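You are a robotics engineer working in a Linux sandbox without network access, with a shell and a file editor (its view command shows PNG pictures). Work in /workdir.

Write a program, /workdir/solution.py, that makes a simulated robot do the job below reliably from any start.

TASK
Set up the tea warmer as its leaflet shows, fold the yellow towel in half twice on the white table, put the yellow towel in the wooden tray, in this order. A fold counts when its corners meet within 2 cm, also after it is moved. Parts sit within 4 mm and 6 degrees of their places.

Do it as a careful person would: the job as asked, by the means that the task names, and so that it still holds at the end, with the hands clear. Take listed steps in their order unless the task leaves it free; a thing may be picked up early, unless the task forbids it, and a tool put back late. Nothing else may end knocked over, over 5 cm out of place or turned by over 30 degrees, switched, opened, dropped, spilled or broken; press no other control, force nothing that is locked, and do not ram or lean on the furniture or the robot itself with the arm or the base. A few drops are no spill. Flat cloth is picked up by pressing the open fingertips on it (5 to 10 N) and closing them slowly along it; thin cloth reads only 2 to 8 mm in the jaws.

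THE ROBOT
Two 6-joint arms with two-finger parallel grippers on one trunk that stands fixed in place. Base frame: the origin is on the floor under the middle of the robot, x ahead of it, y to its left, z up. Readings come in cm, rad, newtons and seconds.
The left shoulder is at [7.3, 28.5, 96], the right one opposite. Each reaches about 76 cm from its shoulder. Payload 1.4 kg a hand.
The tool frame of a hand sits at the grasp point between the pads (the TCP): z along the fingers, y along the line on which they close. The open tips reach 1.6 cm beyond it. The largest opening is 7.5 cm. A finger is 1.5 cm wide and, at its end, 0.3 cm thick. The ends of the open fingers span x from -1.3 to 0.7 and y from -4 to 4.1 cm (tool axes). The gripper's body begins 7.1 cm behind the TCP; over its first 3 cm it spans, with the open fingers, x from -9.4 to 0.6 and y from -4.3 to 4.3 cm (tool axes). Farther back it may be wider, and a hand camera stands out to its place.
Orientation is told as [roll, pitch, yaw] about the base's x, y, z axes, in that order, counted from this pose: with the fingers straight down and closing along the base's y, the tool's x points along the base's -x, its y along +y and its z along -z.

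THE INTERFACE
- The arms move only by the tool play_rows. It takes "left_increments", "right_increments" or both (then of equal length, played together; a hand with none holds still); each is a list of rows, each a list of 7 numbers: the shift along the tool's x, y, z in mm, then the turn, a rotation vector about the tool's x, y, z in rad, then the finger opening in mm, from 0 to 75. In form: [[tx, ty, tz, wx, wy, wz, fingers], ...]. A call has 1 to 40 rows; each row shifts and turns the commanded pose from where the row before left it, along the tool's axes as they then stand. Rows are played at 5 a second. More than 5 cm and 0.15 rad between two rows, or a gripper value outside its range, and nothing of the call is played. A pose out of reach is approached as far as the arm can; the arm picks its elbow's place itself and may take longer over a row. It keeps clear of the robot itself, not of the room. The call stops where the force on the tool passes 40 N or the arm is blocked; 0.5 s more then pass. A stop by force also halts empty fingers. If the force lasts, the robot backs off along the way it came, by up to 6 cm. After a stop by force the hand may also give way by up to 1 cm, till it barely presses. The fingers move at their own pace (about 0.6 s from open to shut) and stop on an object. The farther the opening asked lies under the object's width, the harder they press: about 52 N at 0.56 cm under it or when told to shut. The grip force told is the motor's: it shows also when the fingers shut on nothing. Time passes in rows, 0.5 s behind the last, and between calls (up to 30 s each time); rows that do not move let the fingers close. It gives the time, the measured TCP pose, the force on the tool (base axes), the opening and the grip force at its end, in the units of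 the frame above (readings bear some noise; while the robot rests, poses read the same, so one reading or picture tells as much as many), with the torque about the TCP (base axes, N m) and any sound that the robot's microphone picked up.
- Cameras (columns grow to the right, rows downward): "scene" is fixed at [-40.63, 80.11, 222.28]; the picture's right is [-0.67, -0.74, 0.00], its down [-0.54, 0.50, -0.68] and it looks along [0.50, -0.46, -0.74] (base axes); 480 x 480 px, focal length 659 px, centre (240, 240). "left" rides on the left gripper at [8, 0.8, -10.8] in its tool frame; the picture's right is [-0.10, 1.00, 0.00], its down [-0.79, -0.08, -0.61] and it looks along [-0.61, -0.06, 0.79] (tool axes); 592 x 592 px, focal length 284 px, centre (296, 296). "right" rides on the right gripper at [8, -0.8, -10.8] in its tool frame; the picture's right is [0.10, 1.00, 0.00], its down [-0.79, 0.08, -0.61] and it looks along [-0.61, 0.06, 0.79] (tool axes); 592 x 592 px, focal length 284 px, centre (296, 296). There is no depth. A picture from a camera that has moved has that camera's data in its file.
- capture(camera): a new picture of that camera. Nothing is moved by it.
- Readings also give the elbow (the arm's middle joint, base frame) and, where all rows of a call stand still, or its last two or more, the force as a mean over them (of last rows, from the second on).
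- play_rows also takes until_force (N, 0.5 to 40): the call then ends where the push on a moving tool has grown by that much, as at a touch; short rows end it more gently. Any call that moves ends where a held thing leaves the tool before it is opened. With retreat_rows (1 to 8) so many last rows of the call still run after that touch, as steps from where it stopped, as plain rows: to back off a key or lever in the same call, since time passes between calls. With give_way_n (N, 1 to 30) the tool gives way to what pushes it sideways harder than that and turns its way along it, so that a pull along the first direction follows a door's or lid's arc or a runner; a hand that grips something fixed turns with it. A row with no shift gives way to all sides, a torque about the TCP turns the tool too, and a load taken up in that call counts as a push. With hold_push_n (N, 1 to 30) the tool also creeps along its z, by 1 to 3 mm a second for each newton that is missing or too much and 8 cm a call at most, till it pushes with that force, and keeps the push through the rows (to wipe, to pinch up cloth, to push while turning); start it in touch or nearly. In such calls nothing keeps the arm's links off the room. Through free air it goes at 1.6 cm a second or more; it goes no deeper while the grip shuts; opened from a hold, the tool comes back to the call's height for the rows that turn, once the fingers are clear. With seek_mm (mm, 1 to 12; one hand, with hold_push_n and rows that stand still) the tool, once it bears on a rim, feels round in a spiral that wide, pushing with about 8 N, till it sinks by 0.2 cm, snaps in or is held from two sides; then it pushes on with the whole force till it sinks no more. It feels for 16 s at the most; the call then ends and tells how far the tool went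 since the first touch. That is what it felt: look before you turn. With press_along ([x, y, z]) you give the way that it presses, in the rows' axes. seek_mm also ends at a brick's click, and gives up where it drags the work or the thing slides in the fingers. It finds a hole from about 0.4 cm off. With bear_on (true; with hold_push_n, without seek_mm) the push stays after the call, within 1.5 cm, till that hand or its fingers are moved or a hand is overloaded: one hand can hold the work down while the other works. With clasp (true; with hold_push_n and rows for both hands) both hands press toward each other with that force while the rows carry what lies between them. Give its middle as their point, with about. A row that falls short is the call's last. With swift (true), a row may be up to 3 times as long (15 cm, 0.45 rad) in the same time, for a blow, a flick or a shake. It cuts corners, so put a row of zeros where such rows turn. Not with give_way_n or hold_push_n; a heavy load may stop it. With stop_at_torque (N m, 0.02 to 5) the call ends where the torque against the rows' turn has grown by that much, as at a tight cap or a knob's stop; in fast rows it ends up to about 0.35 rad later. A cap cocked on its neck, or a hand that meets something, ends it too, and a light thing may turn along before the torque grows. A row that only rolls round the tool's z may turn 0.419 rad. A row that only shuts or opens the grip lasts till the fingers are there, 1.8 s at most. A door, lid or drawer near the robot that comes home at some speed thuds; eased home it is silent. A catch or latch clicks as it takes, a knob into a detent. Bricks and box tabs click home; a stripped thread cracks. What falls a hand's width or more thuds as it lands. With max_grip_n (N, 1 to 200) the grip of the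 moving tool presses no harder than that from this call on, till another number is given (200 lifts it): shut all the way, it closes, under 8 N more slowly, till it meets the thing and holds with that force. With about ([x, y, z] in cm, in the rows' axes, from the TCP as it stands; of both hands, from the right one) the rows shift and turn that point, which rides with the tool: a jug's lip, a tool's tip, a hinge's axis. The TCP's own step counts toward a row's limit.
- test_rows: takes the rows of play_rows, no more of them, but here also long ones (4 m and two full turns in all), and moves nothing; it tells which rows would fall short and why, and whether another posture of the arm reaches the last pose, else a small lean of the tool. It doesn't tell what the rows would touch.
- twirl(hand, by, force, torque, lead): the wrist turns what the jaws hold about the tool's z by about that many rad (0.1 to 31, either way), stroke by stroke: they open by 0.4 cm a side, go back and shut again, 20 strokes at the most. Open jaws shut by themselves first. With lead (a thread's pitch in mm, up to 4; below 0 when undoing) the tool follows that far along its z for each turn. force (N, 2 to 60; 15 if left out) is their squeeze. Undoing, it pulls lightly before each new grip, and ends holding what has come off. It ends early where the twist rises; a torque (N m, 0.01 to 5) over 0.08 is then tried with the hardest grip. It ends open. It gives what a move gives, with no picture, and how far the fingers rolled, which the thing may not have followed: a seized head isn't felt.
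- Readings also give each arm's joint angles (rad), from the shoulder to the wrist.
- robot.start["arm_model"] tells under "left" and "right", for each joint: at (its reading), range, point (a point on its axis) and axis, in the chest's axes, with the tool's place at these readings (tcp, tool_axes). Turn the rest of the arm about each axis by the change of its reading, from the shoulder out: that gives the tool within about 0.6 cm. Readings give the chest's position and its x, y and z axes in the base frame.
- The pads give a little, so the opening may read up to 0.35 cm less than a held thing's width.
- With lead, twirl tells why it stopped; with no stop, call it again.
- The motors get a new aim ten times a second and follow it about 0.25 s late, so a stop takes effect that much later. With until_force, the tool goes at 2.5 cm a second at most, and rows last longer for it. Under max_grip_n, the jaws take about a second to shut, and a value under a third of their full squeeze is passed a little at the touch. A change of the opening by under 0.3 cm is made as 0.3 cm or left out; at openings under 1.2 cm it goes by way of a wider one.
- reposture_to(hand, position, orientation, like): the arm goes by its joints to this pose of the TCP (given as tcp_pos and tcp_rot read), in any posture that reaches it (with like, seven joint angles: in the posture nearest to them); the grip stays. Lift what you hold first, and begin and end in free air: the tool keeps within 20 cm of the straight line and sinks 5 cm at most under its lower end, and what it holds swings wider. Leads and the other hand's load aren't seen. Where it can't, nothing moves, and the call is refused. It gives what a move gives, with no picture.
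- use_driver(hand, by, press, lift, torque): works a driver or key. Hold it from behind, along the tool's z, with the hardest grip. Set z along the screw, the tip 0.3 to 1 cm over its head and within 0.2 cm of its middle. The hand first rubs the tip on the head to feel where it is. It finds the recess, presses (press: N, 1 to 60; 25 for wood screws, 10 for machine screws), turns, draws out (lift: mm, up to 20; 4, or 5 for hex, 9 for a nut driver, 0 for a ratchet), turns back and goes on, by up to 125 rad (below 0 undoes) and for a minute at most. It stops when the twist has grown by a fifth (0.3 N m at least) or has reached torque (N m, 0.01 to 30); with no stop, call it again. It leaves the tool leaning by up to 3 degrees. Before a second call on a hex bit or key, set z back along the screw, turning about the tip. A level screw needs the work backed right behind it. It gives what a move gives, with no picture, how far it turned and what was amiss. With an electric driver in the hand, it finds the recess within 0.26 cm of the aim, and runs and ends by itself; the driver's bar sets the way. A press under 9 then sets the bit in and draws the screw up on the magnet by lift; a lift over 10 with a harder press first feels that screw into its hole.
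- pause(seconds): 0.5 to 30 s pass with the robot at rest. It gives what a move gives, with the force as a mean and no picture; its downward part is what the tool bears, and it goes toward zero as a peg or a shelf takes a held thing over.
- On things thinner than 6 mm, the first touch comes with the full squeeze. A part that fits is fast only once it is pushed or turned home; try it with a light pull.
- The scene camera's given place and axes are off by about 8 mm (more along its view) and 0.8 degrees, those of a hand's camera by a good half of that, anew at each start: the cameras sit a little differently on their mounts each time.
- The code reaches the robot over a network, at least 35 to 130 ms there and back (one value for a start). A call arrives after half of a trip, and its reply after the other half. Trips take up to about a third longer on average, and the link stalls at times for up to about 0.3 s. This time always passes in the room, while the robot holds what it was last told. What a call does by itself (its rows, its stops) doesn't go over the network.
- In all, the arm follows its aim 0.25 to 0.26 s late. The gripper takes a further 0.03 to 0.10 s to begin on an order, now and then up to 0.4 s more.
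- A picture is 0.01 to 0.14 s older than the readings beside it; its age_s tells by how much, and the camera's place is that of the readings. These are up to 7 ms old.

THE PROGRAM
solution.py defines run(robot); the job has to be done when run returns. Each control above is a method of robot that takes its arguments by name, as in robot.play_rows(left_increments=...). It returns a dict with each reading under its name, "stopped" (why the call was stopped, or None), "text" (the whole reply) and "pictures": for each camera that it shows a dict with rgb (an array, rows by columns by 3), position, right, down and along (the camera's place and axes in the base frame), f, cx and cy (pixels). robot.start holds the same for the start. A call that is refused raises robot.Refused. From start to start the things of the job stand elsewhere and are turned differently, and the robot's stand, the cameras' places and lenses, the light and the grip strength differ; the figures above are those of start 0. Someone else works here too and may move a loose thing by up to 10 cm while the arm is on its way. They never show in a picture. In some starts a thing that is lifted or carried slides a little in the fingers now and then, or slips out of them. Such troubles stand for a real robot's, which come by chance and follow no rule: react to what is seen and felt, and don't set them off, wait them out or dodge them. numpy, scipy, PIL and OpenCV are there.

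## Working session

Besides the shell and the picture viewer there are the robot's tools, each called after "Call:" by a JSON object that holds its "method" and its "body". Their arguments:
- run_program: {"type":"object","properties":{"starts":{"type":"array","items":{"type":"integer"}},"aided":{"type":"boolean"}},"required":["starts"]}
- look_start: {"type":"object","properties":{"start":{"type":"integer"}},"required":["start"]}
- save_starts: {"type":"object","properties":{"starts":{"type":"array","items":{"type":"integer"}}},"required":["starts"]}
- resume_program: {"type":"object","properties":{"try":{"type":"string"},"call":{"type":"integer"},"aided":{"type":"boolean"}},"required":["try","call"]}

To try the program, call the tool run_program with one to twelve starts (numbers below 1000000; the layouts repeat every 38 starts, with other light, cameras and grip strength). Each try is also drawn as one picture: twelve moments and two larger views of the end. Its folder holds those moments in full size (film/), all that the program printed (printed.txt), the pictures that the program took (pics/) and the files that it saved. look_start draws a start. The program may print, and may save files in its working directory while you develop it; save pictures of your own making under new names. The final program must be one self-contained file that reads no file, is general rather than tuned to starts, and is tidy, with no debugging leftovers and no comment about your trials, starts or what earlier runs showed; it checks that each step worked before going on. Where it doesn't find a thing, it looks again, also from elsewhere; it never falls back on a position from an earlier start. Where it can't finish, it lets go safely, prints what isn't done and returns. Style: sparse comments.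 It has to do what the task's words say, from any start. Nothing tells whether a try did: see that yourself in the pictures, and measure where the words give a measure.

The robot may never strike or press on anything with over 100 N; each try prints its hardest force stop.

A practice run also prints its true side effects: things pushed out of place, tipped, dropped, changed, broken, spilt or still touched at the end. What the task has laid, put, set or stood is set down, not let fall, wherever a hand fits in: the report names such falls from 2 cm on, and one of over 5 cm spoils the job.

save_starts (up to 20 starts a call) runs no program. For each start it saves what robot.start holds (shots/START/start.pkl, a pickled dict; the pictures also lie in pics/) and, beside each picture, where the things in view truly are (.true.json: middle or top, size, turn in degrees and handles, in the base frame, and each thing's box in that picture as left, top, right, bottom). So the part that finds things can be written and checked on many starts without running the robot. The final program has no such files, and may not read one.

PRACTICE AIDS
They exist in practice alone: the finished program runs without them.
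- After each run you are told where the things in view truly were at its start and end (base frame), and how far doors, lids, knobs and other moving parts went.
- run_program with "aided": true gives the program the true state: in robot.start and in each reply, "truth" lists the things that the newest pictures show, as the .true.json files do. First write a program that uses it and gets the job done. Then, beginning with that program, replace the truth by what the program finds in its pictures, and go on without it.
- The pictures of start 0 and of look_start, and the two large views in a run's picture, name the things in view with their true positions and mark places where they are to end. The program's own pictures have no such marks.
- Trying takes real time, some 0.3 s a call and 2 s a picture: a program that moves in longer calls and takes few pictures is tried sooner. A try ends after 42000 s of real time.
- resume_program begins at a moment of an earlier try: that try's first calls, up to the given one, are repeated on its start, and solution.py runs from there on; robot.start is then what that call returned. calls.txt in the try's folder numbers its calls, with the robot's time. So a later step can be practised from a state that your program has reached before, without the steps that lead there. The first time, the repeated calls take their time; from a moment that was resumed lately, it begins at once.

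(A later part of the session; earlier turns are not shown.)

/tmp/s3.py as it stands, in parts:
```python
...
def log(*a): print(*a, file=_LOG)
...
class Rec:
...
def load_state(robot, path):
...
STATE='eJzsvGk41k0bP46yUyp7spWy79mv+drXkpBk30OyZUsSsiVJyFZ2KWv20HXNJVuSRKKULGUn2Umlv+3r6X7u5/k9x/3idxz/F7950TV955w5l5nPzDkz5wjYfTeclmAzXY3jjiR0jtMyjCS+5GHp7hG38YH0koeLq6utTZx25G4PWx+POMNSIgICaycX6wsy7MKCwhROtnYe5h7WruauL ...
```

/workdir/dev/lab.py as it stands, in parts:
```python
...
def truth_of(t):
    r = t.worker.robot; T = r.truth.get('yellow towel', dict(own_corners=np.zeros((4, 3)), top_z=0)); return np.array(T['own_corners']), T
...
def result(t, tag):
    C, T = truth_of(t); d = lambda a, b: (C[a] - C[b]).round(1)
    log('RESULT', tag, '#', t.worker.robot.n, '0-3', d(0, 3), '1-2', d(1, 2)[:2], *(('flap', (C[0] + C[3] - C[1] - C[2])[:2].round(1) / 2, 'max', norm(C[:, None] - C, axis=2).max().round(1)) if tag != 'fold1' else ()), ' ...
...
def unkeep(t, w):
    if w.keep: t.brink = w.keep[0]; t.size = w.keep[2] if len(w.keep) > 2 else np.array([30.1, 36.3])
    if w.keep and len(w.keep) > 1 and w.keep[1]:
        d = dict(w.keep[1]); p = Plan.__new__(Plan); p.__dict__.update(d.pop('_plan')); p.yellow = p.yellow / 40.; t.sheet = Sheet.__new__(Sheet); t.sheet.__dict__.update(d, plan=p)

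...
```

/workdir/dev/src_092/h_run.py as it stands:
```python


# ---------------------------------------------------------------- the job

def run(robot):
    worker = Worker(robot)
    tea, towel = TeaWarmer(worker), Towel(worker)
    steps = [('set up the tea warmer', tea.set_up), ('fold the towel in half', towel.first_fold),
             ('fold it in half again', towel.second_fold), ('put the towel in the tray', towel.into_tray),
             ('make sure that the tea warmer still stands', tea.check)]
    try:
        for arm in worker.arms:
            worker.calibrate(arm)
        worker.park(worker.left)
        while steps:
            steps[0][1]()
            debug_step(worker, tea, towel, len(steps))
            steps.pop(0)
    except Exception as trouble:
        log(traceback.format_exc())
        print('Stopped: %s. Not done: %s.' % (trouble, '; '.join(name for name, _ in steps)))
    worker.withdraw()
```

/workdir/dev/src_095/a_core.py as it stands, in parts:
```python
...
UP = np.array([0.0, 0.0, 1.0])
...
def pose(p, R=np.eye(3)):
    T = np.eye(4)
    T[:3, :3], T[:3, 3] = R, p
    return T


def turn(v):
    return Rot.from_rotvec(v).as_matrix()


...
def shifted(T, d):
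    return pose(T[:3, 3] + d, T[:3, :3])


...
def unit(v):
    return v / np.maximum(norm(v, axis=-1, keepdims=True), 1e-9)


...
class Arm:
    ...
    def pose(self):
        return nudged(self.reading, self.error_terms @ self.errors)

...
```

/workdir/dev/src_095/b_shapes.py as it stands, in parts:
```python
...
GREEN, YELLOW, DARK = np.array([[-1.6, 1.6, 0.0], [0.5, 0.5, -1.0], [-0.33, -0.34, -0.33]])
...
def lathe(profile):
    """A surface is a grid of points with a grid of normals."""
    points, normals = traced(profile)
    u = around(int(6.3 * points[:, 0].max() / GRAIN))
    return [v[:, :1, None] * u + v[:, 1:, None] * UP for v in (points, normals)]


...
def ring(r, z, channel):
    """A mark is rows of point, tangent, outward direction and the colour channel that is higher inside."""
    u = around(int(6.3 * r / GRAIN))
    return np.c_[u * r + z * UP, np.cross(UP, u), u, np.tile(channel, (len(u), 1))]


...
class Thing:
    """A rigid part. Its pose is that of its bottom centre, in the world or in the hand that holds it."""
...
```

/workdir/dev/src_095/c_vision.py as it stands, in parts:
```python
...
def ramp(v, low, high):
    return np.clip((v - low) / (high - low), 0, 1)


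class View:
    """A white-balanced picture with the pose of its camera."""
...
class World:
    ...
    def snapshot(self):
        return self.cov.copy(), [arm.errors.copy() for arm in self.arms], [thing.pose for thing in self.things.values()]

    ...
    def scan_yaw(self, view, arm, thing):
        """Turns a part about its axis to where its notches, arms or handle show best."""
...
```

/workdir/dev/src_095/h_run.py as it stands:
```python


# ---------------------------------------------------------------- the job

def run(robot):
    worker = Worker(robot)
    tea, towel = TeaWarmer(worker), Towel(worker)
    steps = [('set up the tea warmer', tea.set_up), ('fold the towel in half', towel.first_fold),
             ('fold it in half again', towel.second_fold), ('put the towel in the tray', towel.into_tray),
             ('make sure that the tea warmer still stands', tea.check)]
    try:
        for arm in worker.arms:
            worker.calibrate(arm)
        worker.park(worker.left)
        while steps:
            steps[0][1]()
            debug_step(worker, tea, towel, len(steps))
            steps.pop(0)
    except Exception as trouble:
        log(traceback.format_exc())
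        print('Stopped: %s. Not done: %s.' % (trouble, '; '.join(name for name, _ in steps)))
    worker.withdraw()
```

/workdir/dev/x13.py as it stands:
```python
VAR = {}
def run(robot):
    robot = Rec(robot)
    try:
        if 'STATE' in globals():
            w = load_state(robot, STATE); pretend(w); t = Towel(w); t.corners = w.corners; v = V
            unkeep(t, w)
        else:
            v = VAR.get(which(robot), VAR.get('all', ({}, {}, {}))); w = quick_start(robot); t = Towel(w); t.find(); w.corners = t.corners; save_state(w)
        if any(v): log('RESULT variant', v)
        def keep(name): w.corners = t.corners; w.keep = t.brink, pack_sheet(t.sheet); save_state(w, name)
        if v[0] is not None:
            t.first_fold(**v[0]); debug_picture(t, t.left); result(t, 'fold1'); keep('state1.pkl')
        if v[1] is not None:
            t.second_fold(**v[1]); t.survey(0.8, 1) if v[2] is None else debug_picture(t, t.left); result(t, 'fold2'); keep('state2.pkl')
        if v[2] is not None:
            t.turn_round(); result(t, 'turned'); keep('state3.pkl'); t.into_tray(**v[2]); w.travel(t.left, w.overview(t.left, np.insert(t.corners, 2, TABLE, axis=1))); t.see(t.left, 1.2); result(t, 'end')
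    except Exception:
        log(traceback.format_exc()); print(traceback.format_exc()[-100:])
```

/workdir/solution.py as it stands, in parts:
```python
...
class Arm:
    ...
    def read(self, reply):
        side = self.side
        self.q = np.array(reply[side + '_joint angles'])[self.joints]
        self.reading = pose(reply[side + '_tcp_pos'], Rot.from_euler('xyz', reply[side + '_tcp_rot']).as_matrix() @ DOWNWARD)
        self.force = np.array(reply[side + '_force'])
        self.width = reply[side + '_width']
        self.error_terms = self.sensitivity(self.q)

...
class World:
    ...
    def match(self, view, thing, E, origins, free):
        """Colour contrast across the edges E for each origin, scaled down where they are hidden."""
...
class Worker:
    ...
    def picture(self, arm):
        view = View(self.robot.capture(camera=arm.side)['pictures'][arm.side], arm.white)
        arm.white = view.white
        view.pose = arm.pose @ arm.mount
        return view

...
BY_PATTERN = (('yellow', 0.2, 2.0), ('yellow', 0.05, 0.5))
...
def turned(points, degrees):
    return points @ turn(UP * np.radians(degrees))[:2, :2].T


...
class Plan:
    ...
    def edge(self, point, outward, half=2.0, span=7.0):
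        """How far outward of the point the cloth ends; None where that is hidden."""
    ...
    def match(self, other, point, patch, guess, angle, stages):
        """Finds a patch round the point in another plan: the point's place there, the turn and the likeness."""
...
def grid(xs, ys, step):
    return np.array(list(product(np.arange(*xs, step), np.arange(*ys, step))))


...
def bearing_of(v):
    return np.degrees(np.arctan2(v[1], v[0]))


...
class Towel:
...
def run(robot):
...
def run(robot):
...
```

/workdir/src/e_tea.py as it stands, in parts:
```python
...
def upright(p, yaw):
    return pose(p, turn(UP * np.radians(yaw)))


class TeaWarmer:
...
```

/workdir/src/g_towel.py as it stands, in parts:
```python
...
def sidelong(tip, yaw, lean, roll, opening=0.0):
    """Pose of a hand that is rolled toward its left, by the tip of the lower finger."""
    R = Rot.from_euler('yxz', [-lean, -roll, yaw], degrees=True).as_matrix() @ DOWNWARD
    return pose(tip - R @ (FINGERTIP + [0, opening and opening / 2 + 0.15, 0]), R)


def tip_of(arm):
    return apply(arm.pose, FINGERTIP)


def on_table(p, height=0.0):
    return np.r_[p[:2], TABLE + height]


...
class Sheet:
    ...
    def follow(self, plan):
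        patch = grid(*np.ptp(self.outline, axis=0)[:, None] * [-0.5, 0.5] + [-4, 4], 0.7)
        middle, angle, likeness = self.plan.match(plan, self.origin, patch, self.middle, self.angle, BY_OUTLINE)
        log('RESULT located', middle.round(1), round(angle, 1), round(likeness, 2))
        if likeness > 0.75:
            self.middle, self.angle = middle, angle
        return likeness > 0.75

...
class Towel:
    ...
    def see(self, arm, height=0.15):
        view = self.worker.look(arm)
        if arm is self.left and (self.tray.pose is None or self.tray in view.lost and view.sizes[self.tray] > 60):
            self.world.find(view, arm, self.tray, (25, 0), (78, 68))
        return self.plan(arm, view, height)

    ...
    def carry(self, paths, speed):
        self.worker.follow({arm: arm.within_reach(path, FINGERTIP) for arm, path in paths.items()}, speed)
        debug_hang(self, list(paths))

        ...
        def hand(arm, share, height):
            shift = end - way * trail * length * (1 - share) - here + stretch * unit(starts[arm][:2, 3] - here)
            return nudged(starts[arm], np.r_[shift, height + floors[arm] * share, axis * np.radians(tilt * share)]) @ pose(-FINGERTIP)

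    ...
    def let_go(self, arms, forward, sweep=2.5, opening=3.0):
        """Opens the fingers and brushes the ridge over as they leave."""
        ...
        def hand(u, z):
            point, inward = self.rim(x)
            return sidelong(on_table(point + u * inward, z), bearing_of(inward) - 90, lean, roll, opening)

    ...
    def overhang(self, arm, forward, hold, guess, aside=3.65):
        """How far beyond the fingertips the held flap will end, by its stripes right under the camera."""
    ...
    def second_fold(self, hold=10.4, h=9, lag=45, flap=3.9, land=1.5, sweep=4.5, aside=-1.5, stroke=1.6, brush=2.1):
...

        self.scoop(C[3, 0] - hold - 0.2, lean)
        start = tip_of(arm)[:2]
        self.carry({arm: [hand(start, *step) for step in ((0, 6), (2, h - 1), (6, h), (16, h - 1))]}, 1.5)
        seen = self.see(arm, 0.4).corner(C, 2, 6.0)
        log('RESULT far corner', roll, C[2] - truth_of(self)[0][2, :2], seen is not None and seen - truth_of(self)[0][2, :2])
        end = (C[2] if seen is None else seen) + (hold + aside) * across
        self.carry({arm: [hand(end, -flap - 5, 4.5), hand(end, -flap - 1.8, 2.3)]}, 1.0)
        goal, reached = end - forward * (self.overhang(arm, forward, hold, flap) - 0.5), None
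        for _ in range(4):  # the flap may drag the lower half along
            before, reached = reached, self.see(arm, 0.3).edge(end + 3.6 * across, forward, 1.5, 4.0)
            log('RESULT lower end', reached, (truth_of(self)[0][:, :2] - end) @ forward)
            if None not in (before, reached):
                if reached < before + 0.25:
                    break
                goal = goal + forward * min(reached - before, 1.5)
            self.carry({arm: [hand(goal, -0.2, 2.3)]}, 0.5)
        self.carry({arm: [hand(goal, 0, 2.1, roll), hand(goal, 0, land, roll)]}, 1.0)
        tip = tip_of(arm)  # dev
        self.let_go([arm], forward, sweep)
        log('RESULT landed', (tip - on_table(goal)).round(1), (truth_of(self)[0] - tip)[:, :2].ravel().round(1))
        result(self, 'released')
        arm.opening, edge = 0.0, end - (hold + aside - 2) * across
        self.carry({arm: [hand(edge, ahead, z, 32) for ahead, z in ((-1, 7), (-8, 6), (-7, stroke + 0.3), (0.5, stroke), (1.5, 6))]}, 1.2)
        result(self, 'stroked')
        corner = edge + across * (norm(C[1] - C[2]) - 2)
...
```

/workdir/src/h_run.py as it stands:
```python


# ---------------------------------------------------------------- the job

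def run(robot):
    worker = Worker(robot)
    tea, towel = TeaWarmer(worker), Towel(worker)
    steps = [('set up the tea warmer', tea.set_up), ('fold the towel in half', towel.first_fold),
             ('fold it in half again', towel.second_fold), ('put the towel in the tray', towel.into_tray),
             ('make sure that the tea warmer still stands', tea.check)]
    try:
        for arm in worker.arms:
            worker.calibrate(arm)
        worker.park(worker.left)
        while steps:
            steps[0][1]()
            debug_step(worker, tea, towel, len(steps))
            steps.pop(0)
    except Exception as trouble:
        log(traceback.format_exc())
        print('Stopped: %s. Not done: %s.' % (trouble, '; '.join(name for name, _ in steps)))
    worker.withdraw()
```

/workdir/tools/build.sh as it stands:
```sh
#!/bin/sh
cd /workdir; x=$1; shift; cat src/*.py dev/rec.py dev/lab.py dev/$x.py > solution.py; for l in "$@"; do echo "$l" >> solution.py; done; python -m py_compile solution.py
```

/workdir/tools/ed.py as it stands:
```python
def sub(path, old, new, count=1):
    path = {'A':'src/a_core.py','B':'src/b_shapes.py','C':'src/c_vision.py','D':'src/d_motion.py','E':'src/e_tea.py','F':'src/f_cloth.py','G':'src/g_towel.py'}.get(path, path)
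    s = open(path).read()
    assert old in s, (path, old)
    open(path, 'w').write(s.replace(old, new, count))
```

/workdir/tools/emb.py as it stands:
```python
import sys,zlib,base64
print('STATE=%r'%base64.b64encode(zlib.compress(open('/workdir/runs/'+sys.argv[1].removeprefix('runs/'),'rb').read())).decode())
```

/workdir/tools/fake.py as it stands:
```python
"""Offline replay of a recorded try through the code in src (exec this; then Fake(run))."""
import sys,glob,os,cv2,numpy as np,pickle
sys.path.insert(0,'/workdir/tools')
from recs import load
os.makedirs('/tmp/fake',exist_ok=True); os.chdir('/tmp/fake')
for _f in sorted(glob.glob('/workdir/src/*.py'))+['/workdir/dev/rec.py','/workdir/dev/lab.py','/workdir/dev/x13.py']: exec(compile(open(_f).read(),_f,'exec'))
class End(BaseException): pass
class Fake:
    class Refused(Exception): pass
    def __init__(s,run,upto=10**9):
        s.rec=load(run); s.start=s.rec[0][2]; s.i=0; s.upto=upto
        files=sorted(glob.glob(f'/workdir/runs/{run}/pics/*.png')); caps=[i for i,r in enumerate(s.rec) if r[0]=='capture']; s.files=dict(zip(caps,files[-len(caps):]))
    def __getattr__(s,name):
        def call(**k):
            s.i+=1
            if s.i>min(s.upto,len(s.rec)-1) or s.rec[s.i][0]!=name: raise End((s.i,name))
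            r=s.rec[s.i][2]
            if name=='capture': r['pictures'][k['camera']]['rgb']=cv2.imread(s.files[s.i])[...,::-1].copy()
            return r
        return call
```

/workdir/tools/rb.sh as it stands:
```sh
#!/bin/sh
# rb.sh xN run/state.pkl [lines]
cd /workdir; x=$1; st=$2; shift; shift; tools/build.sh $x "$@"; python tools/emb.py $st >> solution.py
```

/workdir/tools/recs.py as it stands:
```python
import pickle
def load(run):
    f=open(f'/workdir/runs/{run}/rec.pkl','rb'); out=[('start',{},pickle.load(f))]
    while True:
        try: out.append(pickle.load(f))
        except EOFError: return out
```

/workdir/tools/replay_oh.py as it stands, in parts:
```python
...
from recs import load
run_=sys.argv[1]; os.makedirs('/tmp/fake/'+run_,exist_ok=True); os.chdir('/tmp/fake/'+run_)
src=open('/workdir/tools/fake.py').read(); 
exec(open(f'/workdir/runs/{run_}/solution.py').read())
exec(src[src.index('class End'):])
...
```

```bash
cd /workdir && python tools/pm.py 4 330 full 099_start86:310,p310,313,p313
```

```text
(no output)
```

View /workdir/view/m.png

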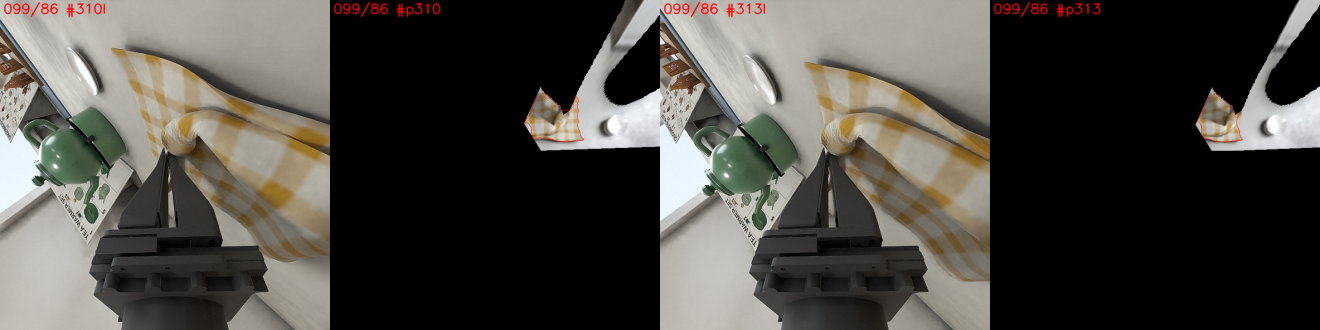

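```bash
cd /workdir && grep -n "def debug_hang" -A8 dev/lab.py dev/rec.py | cut -c1-200; cat > tools/replay_drag.py <<'E'
import sys,glob,os,cv2,numpy as np,pickle
sys.path.insert(0,'/workdir/tools')
from recs import load
run_=sys.argv[1]; os.makedirs('/tmp/fake/'+run_,exist_ok=True); os.chdir('/tmp/fake/'+run_)
src=open('/workdir/tools/fake.py').read(); 
exec(open(f'/workdir/runs/{run_}/solution.py').read())
exec(src[src.index('class End'):])
cv2.imwrite=lambda *a,**k:None
debug_look=lambda *a:None
V=[]; _oh=Towel.overhang; _plan=Towel.plan; _hang=debug_hang
def plan(self,arm,view,*a):
    self.last=view; return _plan(self,arm,view,*a)
def planes(self,arm,view): return {h:_plan(self,arm,view,h) for h in (.5,.9,1.3)}
def oh(self,arm,forward,hold,guess):
    r=_oh(self,arm,forward,hold,guess); f=sys._getframe(1).f_locals
    V.append((planes(self,arm,self.last),truth_of(self)[0],f['end'],forward,f['across'])); return r
def debug_hang(t,arms):
    if not V: return _hang(t,arms)
    P=planes(t,arms[0],t.worker.picture(arms[0])); Q,T,end,fw,ac=V[0]
    out=f'{run_} true {((truth_of(t)[0]-T)[[1,2],:2]@fw).round(1)} '
    for h in P:
        for a in (3.0,4.2):
            e=[p[h].edge(end+a*ac,fw,1.5,5.0) for p in (Q,P)]
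            out+=' %5s'%('None' if None in e else '%.2f'%(e[1]-e[0]))
        pt=end+4*ac; m=Q[h].match(P[h],pt,turned(grid((-2,2.5),(-2,2.5),.25),bearing_of(fw)),pt,0,BY_PATTERN)
        out+=' m%5.2f/%.1f |'%((m[0]-pt)@fw,m[2])
    print(out); raise End()
Towel.overhang=oh; Towel.plan=plan
try: run(Fake(run_))
except End as e: pass
E
for r in 098_start85 098_start86 098_start87 098_start76 098_start77 098_start88 098_start89 097_start96 098_start79 098_start83; do echo $r; done | OMP_NUM_THREADS=1 timeout 570 xargs -P2 -n1 python tools/replay_drag.py 2>&1 | grep -v Stopped | cut -c1-200
```

```text
dev/lab.py:39:def debug_hang(t, arms, stopped=None):
dev/lab.py-40-    for arm in arms: debug_picture(t, arm)
dev/lab.py-41-    m = np.mean([tip_of(a) for a in arms], axis=0)
dev/lab.py-42-    log('   hang', t.worker.robot.n, (m - [0, 0, 74]).round(1), [a.width for a in arms], stopped or '', (truth_of(t)[0] - on_table(m)).ravel().round(1))
dev/lab.py-43-def pack_sheet(s):
dev/lab.py-44-    if s is None: return None
dev/lab.py-45-    d = dict(s.__dict__); p = d.pop('plan'); d['_plan'] = dict(seen=p.seen, cloth=p.cloth, yellow=np.uint8(np.clip(p.yellow * morph(p.cloth, cv2.MORPH_DILATE, 1) * 40, 0, 255))); return 
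dev/lab.py-46-def unkeep(t, w):
dev/lab.py-47-    if w.keep: t.brink = w.keep[0]; t.size = w.keep[2] if len(w.keep) > 2 else np.array([30.1, 36.3])
098_start85 true [0.4 0.4]   0.56  0.46 m 0.44/1.0 |  0.60  0.46 m 0.44/1.0 |  0.60  0.74 m 0.59/1.0 |
098_start86 true [0.9 1. ]   1.80  1.68 m 1.74/1.0 |  1.84  1.80 m 1.64/1.0 |  1.88  1.92 m 1.64/1.0 |
098_start87 true [0.3 0.3]   1.20  1.20 m 1.22/1.0 |  1.10  1.20 m 1.22/1.0 |  1.30  1.36 m 1.28/1.0 |
098_start76 true [0. 0.]   0.00 -0.12 m 0.00/1.0 |  0.12  0.32 m 0.15/1.0 |  0.30  0.34 m 0.25/1.0 |
098_start88 true [0. 0.]   0.00 -0.12 m 0.00/1.0 |  0.10  0.08 m 0.20/1.0 |  0.30  0.30 m 0.30/1.0 |
098_start77 true [0.  0.1]  -0.04  0.00 m-0.00/1.0 |  0.10  0.10 m 0.15/1.0 |  0.26  0.20 m 0.15/1.0 |
098_start89 true [0.  0.1]   0.06  0.10 m 0.00/1.0 |  0.10  0.06 m 0.15/1.0 |  0.30  0.26 m 0.30/1.0 |
097_start96 true [0.3 0.2]   0.46  0.54 m 0.54/1.0 |  0.50  0.56 m 0.54/1.0 |  0.60  0.50 m 0.59/1.0 |
098_start79 true [0. 0.]  -0.10 -0.16 m 0.00/1.0 |  0.06  0.00 m 0.10/1.0 |  0.08  0.10 m 0.15/1.0 |
098_start83 true [0. 0.]   0.10 -0.04 m 0.01/1.0 |  0.20  0.20 m 0.16/1.0 |  0.20  0.16 m 0.26/1.0 |
```

```bash
cd /workdir && cat > dev/x23.py <<'E'
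def run(robot):
    robot = Rec(robot)
    try:
        w = load_state(robot, STATE); t = Towel(w); t.corners = w.corners; unkeep(t, w)
        arm = w.left; arm.opening = 0.0; C = t.corners
        forward, across = unit(C[1] + C[2] - C[0] - C[3]), unit(C[1] - C[2])
        pt = tip_of(arm)[:2] + 4 * across + 4 * forward
        plan = t.see(arm, 0.5); T0 = arm.pose; total = 0
        for step, up in STEPS_:
            total += step
            w.follow({arm: [shifted(arm.pose, np.r_[0, 0, up])] * bool(up) + [shifted(T0, np.r_[forward * total, up])] + [shifted(T0, np.r_[forward * total, 0])] * bool(up)}, 0.5)
            before, plan = plan, t.see(arm, 0.5)
            m = before.match(plan, pt, turned(grid((-2, 2.5), (-2, 2.5), .25), bearing_of(forward)), pt, 0, BY_PATTERN)
            log('RESULT adv', step, up, ((arm.pose - T0)[:2, 3] @ forward).round(2), 'drag', ((m[0] - pt) @ forward).round(2), round(m[2], 2), (truth_of(t)[0][:, :2] @ forward).round(1))
        tip = tip_of(arm)[:2] + 0.2 * forward; yaw = bearing_of(forward) + 90
        t.carry({arm: [sidelong(on_table(tip, z), yaw, 20, 15) for z in (2.1, 1.5)]}, 1.0)
        t.let_go([arm], forward, 4.5)
        result(t, 'released')
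    except Exception:
        log(traceback.format_exc()); print(traceback.format_exc()[-100:])
E
tools/rb.sh x23 runs/098_start86/state1.pkl "STEPS_=[(1.4,0)]"
```

```text
(no output)
```

Call:
{"method": "resume_program", "body": {"try": "098_start86", "call": 312, "aided": true}}

```text
start 86: the program ran to its end; ended at 419 s after 8 calls; force stops 0; side effects: none; picture: runs/100_start86/film.png
truly, at the start (base frame, cm): green tea warmer middle [54.0, -34.5, 76.5], turned -45.0 degrees; tealight middle [52.3, -66.4, 74.8], turned -24.0 degrees; cross grate middle [37.8, -47.4, 74.6], turned -47.0 degrees; green teapot middle [53.9, -57.0, 78.4], turned 180.0 degrees; ginger piece middle [35.3, -41.1, 74.8], turned -75.0 degrees; steel infuser middle [53.0, -45.5, 77.0], turned -90.0 degrees; blooming tea ball middle [39.6, -29.0, 76.0], turned -98.0 degrees; green teapot lid middle [35.9, -65.1, 75.9], turned 93.0 degrees; yellow towel middle [51.5, -7.1, 74.1], its own corners [[35.4, 11.2, 74.2], [36.6, -25.0, 74.3], [66.7, -24.9, 74.1], [65.5, 11.4, 74.1]], 100% lying open; white table top [56.5, -18.0, 74.0], turned -90.0 degrees; towel tray top [49.3, 23.6, 74.5], turned -1.0 degrees; wooden tray middle [49.3, 23.6, 75.2], turned -1.0 degrees; little dish middle [39.6, -29.0, 74.6], turned -98.0 degrees; gingerbread roof middle [31.5, -90.5, 75.2], turned 0.0 degrees
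truly, at the end (base frame, cm): green tea warmer middle [54.0, -34.5, 76.5], turned -45.0 degrees; tealight middle [53.9, -34.5, 75.4], turned -34.0 degrees; cross grate middle [53.9, -34.4, 78.8], turned -45.0 degrees; green teapot middle [53.9, -34.4, 83.8], turned -135.0 degrees; steel infuser middle [54.0, -34.4, 85.4], turned -149.0 degrees; green teapot lid middle [54.0, -34.6, 89.6], turned 112.0 degrees; yellow towel middle [42.5, -11.2, 74.5], its own corners [[50.5, -19.3, 74.8], [49.8, -18.8, 74.1], [50.1, -19.5, 74.2], [50.3, -19.1, 74.5]], 27% lying open; white table top [56.5, -18.0, 74.0], turned -90.0 degrees; towel tray top [49.3, 23.6, 74.5], turned -1.0 degrees; little dish middle [39.6, -29.0, 74.6], turned -98.0 degrees; teapot leaflet middle [73.9, -48.0, 85.4], turned -90.0 degrees
```

```bash
cd /workdir && d=runs/$(ls runs | tail -1); echo $d; grep -E "^RESULT|Error" $d/dev.txt | sed 's/^RESULT //; s/  */ /g' | cut -c1-130; tools/rb.sh x23 runs/098_start86/state1.pkl "STEPS_=[(1.4,3)]"
```

```text
runs/100_start86
adv 1.4 0 1.35 drag 0.15 0.98 [14.8 16.5 17.2 15.6]
released # 302 0-3 [ 0.2 -0.2 0.3] 1-2 [-0.3 0.7] flap [ 0.45 -0.05] max 1.1 top 2.9
```

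Call:
{"method": "resume_program", "body": {"try": "098_start86", "call": 312, "aided": true}}

```text
start 86: the program ran to its end; ended at 427 s after 8 calls; force stops 0; side effects: none; picture: runs/101_start86/film.png
truly, at the start (base frame, cm): green tea warmer middle [54.0, -34.5, 76.5], turned -45.0 degrees; tealight middle [52.3, -66.4, 74.8], turned -24.0 degrees; cross grate middle [37.8, -47.4, 74.6], turned -47.0 degrees; green teapot middle [53.9, -57.0, 78.4], turned 180.0 degrees; ginger piece middle [35.3, -41.1, 74.8], turned -75.0 degrees; steel infuser middle [53.0, -45.5, 77.0], turned -90.0 degrees; blooming tea ball middle [39.6, -29.0, 76.0], turned -98.0 degrees; green teapot lid middle [35.9, -65.1, 75.9], turned 93.0 degrees; yellow towel middle [51.5, -7.1, 74.1], its own corners [[35.4, 11.2, 74.2], [36.6, -25.0, 74.3], [66.7, -24.9, 74.1], [65.5, 11.4, 74.1]], 100% lying open; white table top [56.5, -18.0, 74.0], turned -90.0 degrees; towel tray top [49.3, 23.6, 74.5], turned -1.0 degrees; wooden tray middle [49.3, 23.6, 75.2], turned -1.0 degrees; little dish middle [39.6, -29.0, 74.6], turned -98.0 degrees; gingerbread roof middle [31.5, -90.5, 75.2], turned 0.0 degrees
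truly, at the end (base frame, cm): green tea warmer middle [54.0, -34.5, 76.5], turned -45.0 degrees; tealight middle [53.9, -34.5, 75.4], turned -34.0 degrees; cross grate middle [53.9, -34.4, 78.8], turned -45.0 degrees; green teapot middle [53.9, -34.4, 83.8], turned -135.0 degrees; steel infuser middle [54.0, -34.4, 85.4], turned -149.0 degrees; green teapot lid middle [54.0, -34.6, 89.6], turned 112.0 degrees; yellow towel middle [42.4, -11.6, 74.5], its own corners [[50.1, -20.5, 74.8], [49.8, -18.7, 74.1], [50.1, -19.4, 74.2], [49.8, -20.5, 74.4]], 26% lying open; white table top [56.5, -18.0, 74.0], turned -90.0 degrees; towel tray top [49.3, 23.6, 74.5], turned -1.0 degrees; little dish middle [39.6, -29.0, 74.6], turned -98.0 degrees; teapot leaflet middle [73.9, -48.0, 85.4], turned -90.0 degrees
```

```bash
cd /workdir && d=runs/$(ls runs | tail -1); echo $d; grep -E "^RESULT|Error" $d/dev.txt | sed 's/^RESULT //; s/  */ /g' | cut -c1-130
```

```text
runs/101_start86
adv 1.4 3 1.6 drag 0.0 0.9 [10.1 16.5 17.1 16.5]
released # 302 0-3 [0.3 0. 0.4] 1-2 [-0.3 0.7] flap [ 0. -1.45] max 2.0 top 3.3
```

```bash
cd /workdir && python - <<'E'
import sys,re; sys.path.insert(0,'tools')
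from ed import sub
s=open('src/g_towel.py').read()
a=s.index("        goal, reached = end - forward"); b=s.index("        self.carry({arm: [hand(goal, 0, 2.1, roll)")
s=s[:a]+'''        goal = end - forward * (self.overhang(arm, forward, hold, flap) - 0.45)
        plan, point, patch = self.see(arm, 0.5), end + 4 * across, turned(grid((-2, 2.5), (-2, 2.5), 0.25), bearing_of(forward))
        for _ in range(3):  # the flap may drag the lower half along
            self.carry({arm: [hand(goal, -0.2, 2.3)]}, 0.5)
            before, plan = plan, self.see(arm, 0.5)
            place, _, likeness = before.match(plan, point, patch, point + 0.7 * forward, 0, BY_PATTERN)
            dragged = (place - point) @ forward
            log('RESULT dragged', round(dragged, 2), round(likeness, 2))
            if dragged < 0.4 or likeness < 0.7:
                break
            goal = goal + 0.8 * dragged * forward
'''+s[b:]
open('src/g_towel.py','w').write(s)
E
python tools/pm.py 4 330 full 097_start64:146,156,166,176
```

```text
(no output)
```

View /workdir/view/m.png

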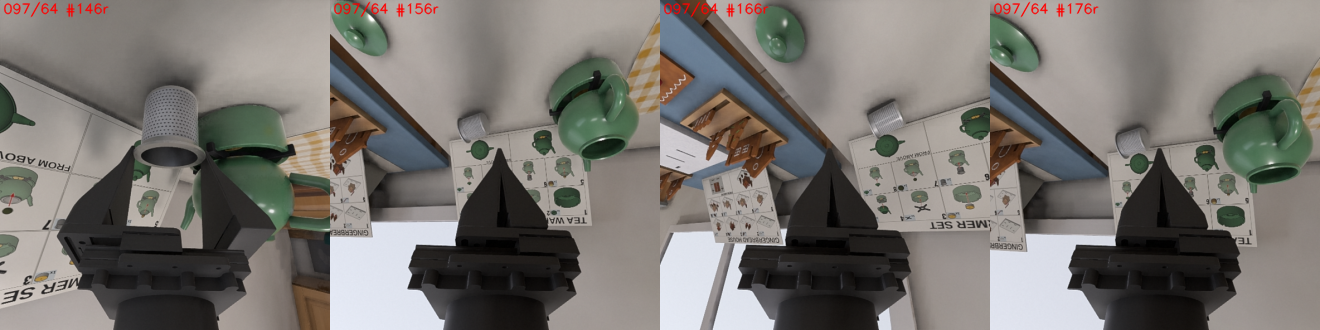

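```bash
cd /workdir && cat > /tmp/tint.py <<'E'
import glob,cv2,numpy as np,re,sys
for _f in sorted(glob.glob('/workdir/src/*.py'))[:3]: exec(open(_f).read())
ims=[]
def pic(run,call):
    L=[l.split() for l in open(run+'/dev.txt') if l.startswith('  #') and ' capture ' in l]
    files=sorted(glob.glob(run+'/pics/*.png'))[-len(L):]; by={int(l[0][1:]):f for l,f in zip(L,files)}
    return by[min(by,key=lambda k:abs(k-call))]
sel=[('runs/097_start64',c) for c in (156,166,176)]+[(f'runs/098_start{s}',9) for s in (76,77,78,80,83,86,87,88,89)]
for run,c in sel:
    rgb=cv2.imread(pic(run,c))[...,::-1]
    v=View(dict(rgb=rgb,f=284,cx=296,cy=296,position=[0,0,0],right=[1,0,0],down=[0,1,0],along=[0,0,1]),np.median(rgb[:200].reshape(-1,3),0))
    r,g,b=cv2.split(cv2.GaussianBlur(v.image,(0,0),1.5)); level=(r+g+b)/3; y=((r+g)/2-b)/(level+.1)
    a=cv2.cvtColor(np.uint8(np.clip(128-y*1200,0,255)),cv2.COLOR_GRAY2BGR)
    ims.append(np.vstack([cv2.resize(x[:340],(220,126),interpolation=cv2.INTER_AREA) for x in (np.ascontiguousarray(rgb[...,::-1]),a)]))
cv2.imwrite('view/m.png',np.vstack([np.hstack(ims[i:i+6]) for i in (0,6)]))
E
python /tmp/tint.py
```

```text
(no output)
```

View /workdir/view/m.png

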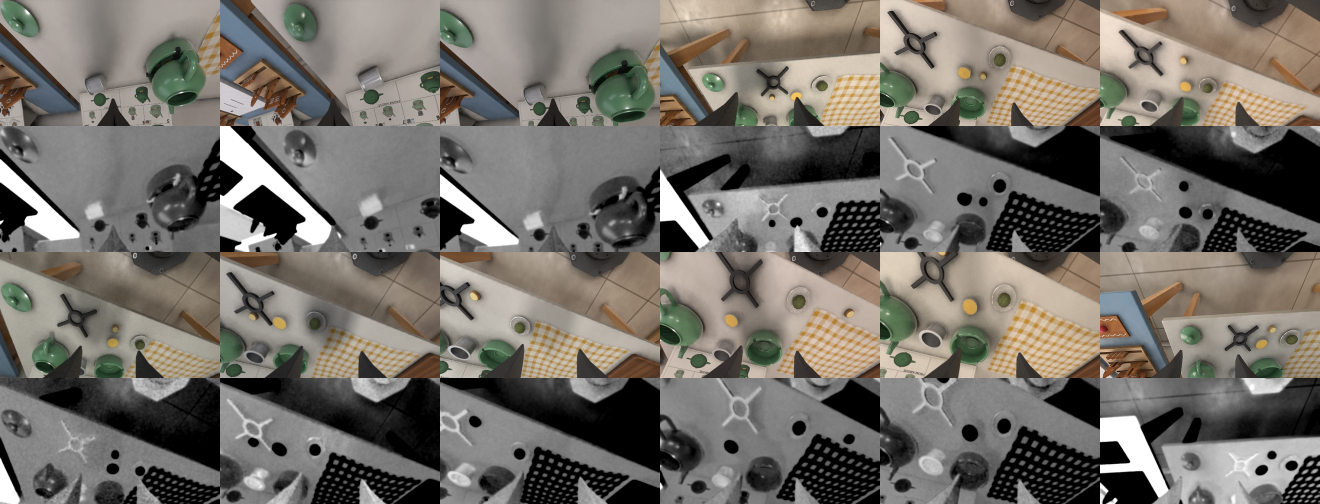

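```bash
cd /workdir && rm -rf dev/src_098 && cp -r src dev/src_098 && cat tools/fake.py | head -40 && grep -n "def log_truth" -A12 dev/rec.py | cut -c1-220 && grep -n "def debug_look" -A16 dev/rec.py | cut -c1-220 && grep -n "def load_state" -A16 dev/*.py | cut -c1-220 | head -24; python - <<'E'
import pickle,numpy as np
s=pickle.load(open('shots/0/start.pkl','rb')); print(np.round(s['arm_model']['right']['range'],2).tolist())
E
```

```text
"""Offline replay of a recorded try through the code in src (exec this; then Fake(run))."""
import sys,glob,os,cv2,numpy as np,pickle
sys.path.insert(0,'/workdir/tools')
from recs import load
os.makedirs('/tmp/fake',exist_ok=True); os.chdir('/tmp/fake')
for _f in sorted(glob.glob('/workdir/src/*.py'))+['/workdir/dev/rec.py','/workdir/dev/lab.py','/workdir/dev/x13.py']: exec(compile(open(_f).read(),_f,'exec'))
class End(BaseException): pass
class Fake:
    class Refused(Exception): pass
    def __init__(s,run,upto=10**9):
        s.rec=load(run); s.start=s.rec[0][2]; s.i=0; s.upto=upto
        files=sorted(glob.glob(f'/workdir/runs/{run}/pics/*.png')); caps=[i for i,r in enumerate(s.rec) if r[0]=='capture']; s.files=dict(zip(caps,files[-len(caps):]))
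    def __getattr__(s,name):
        def call(**k):
            s.i+=1
            if s.i>min(s.upto,len(s.rec)-1) or s.rec[s.i][0]!=name: raise End((s.i,name))
            r=s.rec[s.i][2]
            if name=='capture': r['pictures'][k['camera']]['rgb']=cv2.imread(s.files[s.i])[...,::-1].copy()
            return r
        return call
44:def log_truth(robot, worker):
45-    T = {_NAMES[n]: t for n, t in robot.truth.items() if n in _NAMES}
46-    if 'warmer' in T:
47-        w = np.array(T['warmer']['centre']); out = []
48-        for n, z in dict(tealight=-1.1, grate=2.3, teapot=7.3, ginger=4.2, infuser=8.9, ball=7.6, lid=13.0).items():
49-            if n in T:
50-                d = np.array(T[n]['centre']) - w - [0, 0, z] - (.18 * heading(T[n]['yaw']) if n == 'teapot' else 0)
51-                if norm(d[:2]) < 5: out.append(f"{n[:5]}:{d[0]:.1f},{d[1]:.1f},{d[2]:.1f}" + (f" y{wrap(T[n]['yaw'] - T['warmer']['yaw'], 90):.0f}" if n in ('grate', 'teapot') else '') + (f" t{T[n]['tilt']}" if T[n]['
52-        log('TRUTH', ' | '.join(out))
53-def save_state(worker, name='state.pkl'):
54-    keys = ('errors', 'mount', 'white', 'opening', 'held')
55-    pickle.dump(dict(n=worker.robot.n, start={k: v for k, v in worker.robot.start.items() if k != 'pictures'}, cov=worker.world.cov, corners=getattr(worker, 'corners', None), keep=getattr(worker, 'keep', None), arms=[
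56-    log('STATE', name, 'call', worker.robot.n)
41:def debug_look(worker, arm, view):
42-    log('     met', ' '.join(f'{t.name[:5]}:{m:.2f}/{len(view.edges.get(t, []))}' for t, m in view.met.items()), 'lost' if view.lost else '', [t.name for t in view.lost] or '')
43-    cv2.imwrite(f'ov_{worker.robot.n:03d}.jpg', _overlay(view)[..., ::-1], [1, 88])
44-def log_truth(robot, worker):
45-    T = {_NAMES[n]: t for n, t in robot.truth.items() if n in _NAMES}
46-    if 'warmer' in T:
47-        w = np.array(T['warmer']['centre']); out = []
48-        for n, z in dict(tealight=-1.1, grate=2.3, teapot=7.3, ginger=4.2, infuser=8.9, ball=7.6, lid=13.0).items():
49-            if n in T:
50-                d = np.array(T[n]['centre']) - w - [0, 0, z] - (.18 * heading(T[n]['yaw']) if n == 'teapot' else 0)
51-                if norm(d[:2]) < 5: out.append(f"{n[:5]}:{d[0]:.1f},{d[1]:.1f},{d[2]:.1f}" + (f" y{wrap(T[n]['yaw'] - T['warmer']['yaw'], 90):.0f}" if n in ('grate', 'teapot') else '') + (f" t{T[n]['tilt']}" if T[n]['
52-        log('TRUTH', ' | '.join(out))
53-def save_state(worker, name='state.pkl'):
54-    keys = ('errors', 'mount', 'white', 'opening', 'held')
55-    pickle.dump(dict(n=worker.robot.n, start={k: v for k, v in worker.robot.start.items() if k != 'pictures'}, cov=worker.world.cov, corners=getattr(worker, 'corners', None), keep=getattr(worker, 'keep', None), arms=[
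56-    log('STATE', name, 'call', worker.robot.n)
57-def load_state(robot, path):
dev/rec.py:57:def load_state(robot, path):
dev/rec.py-58-    import base64, zlib; S = pickle.loads(zlib.decompress(base64.b64decode(path))); now = robot.start; robot.start = S['start']
dev/rec.py-59-    worker = Worker(robot); worker.world.cov = S['cov']; worker.corners = S.get('corners'); worker.keep = S.get('keep')
dev/rec.py-60-    for a, d in zip(worker.arms, S['arms']):
dev/rec.py-61-        a.__dict__.update(d)
dev/rec.py-62-        if a.side + '_tcp_pos' in now: a.read(now)
dev/rec.py-63-    for n, T in S['things'].items(): worker.things[n].pose = T
dev/rec.py-64-    robot.start = dict(S['start'], **now); robot.n = S['n']
dev/rec.py-65-    return worker
[[-2.58, 3.02], [-1.54, 2.06], [0.0, 0.0], [0.03, 3.05], [-1.54, 1.54], [0.03, 3.11], [-2.06, 2.06]]
```

```bash
cd /workdir && python - <<'E'
import sys,re; sys.path.insert(0,'tools')
from ed import sub
sub('B','''    ball = [(1.6''','''    infuser = [(0, 0), (2.63, 0), (2.63, 5.8), (3.2, 5.8), (3.2, 6), (2.53, 6)]
    shift, tipped = (-3, 0, 2.62), turn([0, np.radians(LYING), 0]).T
    (wall, normals), mouth = lathe(infuser), ring(2.53, 6, DARK)
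    mouth[:, :9] = mouth[:, :9] @ np.kron(np.eye(3), tipped) + np.r_[shift, np.zeros(6)]
    ball = [(1.6''')
sub('B','''        Thing('infuser', 'grey', [],
              [lathe([(0, 0), (2.63, 0), (2.63, 5.8), (3.2, 5.8), (3.2, 6), (2.53, 6), (2.53, 0.15), (0, 0.15)])],
              [ring(2.53, 6, DARK), ring(3.19, 6, EITHER)]),
''','''        Thing('infuser', 'grey', [], [lathe(infuser + [(2.53, 0.15), (0, 0.15)])], [ring(2.53, 6, DARK), ring(3.19, 6, EITHER)]),
        Thing('fallen infuser', 'steel', [(wall @ tipped + shift, normals @ tipped)], [], [mouth], 360),
''')
sub('B','''EITHER = -DARK''','''LYING = 84.5  # tilt of the infuser on its side
EITHER = -DARK''')
sub('C',"""                'grey': ramp(""","""                'steel': ramp(-yellow, 0.0, 0.05) * ramp(level, 0.2, 0.35) * ramp(-yellow, 0.25, 0.15),
                'grey': ramp(""")
sub('C',"""'brown': np.array([0.4, -0.5, -0.5])}""","""'brown': np.array([0.4, -0.5, -0.5]), 'steel': -3 * YELLOW}""")
sub('C',"thing.colour in ('green', 'brown') and len(origins) > 1","thing.colour in ('green', 'brown', 'steel') and len(origins) > 1")
sub('C','''        """The poses that a scan round the part's axis suggests."""
        yaw = self.scan_yaw(view, arm, thing)[0] if thing.name != 'tray' else 0.0
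        return [pose(thing.pose[:3, 3], turn(UP * np.radians(yaw + flip))) for flip in range(0, thing.symmetry, 180)]
''','''        """The ways in which the part may be turned."""
        yaw = self.scan_yaw(view, arm, thing) if thing.colour in ('green', 'black') else 0.0
        return [upright(thing.pose[:3, 3], yaw + more) for more in range(0, thing.symmetry, 30 if thing.colour == 'steel' else 180)]
''')
sub('C',"return yaws[np.argmax(scores)], np.max(scores)","return yaws[np.argmax(scores)]")
sub('E','''def upright(p, yaw):
    return pose(p, turn(UP * np.radians(yaw)))


''','')
sub('A','''def yaw_of(T):''','''def upright(p, yaw):
    return pose(p, turn(UP * np.radians(yaw)))


def yaw_of(T):''')
E
cat > /tmp/fall1.py <<'E'
import sys
exec(open('/workdir/tools/fake.py').read())
import time
cv2.imwrite_=cv2.imwrite; cv2.imwrite=lambda *a,**k:None
V=[]; _look=TeaWarmer.look
def look(self,*w):
    v=_look(self,*w)
    if self.worker.robot.n>148:
        V.append((self.worker.robot.n,v.rgb,v.f,v.centre,v.white,self.world.snapshot(),dict(self.arm.__dict__)))
        pickle.dump((self.worker.robot.start,V),open('/workdir/dev/fall64.pkl','wb'))
    return v
TeaWarmer.look=look
try: run(Rec(Fake('097_start64',189)))
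except End as e: print('end',e)
print(len(V))
E
OMP_NUM_THREADS=1 timeout 550 python /tmp/fall1.py 2>&1 | tail -5 | cut -c1-200
```

```text
end (14, 'play_rows')
0
```

```bash
cd /workdir && sed -i "s#^import time#import time; exec(open('/workdir/src/h_run.py').read())#" /tmp/fall1.py && OMP_NUM_THREADS=1 timeout 550 python /tmp/fall1.py 2>&1 | tail -5 | cut -c1-200; grep -n "def _overlay" -A10 dev/rec.py | cut -c1-200
```

```text
Stopped: cannot find the infuser. Not done: set up the tea warmer; fold the towel in half; fold it in half again; put the towel in the tray; make sure that the tea warmer still stands.
end (190, 'play_rows')
20
33:def _overlay(view):
34-    im = view.rgb[:400].copy()
35-    for th, E in view.edges_before.items():
36-        if th.pose is None: continue
37-        T = th.place; u, n, a = image_normals(view, apply(T, E[:, :3]), E[:, 3:6] @ T[:3, :3].T)
38-        e, b = edge_offsets(view.image, u, n, E[:, 6:], np.full(len(E), 3.)); ok = (b > .04) & (abs(e) < .6 + 1.5 * np.hypot(.35, .025 * norm(a, axis=1)))
39-        for q, k in zip(u, ok): cv2.circle(im, (int(q[0]), int(q[1])), 1, (0, 0, 255) if k else (255, 0, 0), -1)
40-    return im
41-def debug_look(worker, arm, view):
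42-    log('     met', ' '.join(f'{t.name[:5]}:{m:.2f}/{len(view.edges.get(t, []))}' for t, m in view.met.items()), 'lost' if view.lost else '', [t.name for t in view.lost] or '')
43-    cv2.imwrite(f'ov_{worker.robot.n:03d}.jpg', _overlay(view)[..., ::-1], [1, 88])
```

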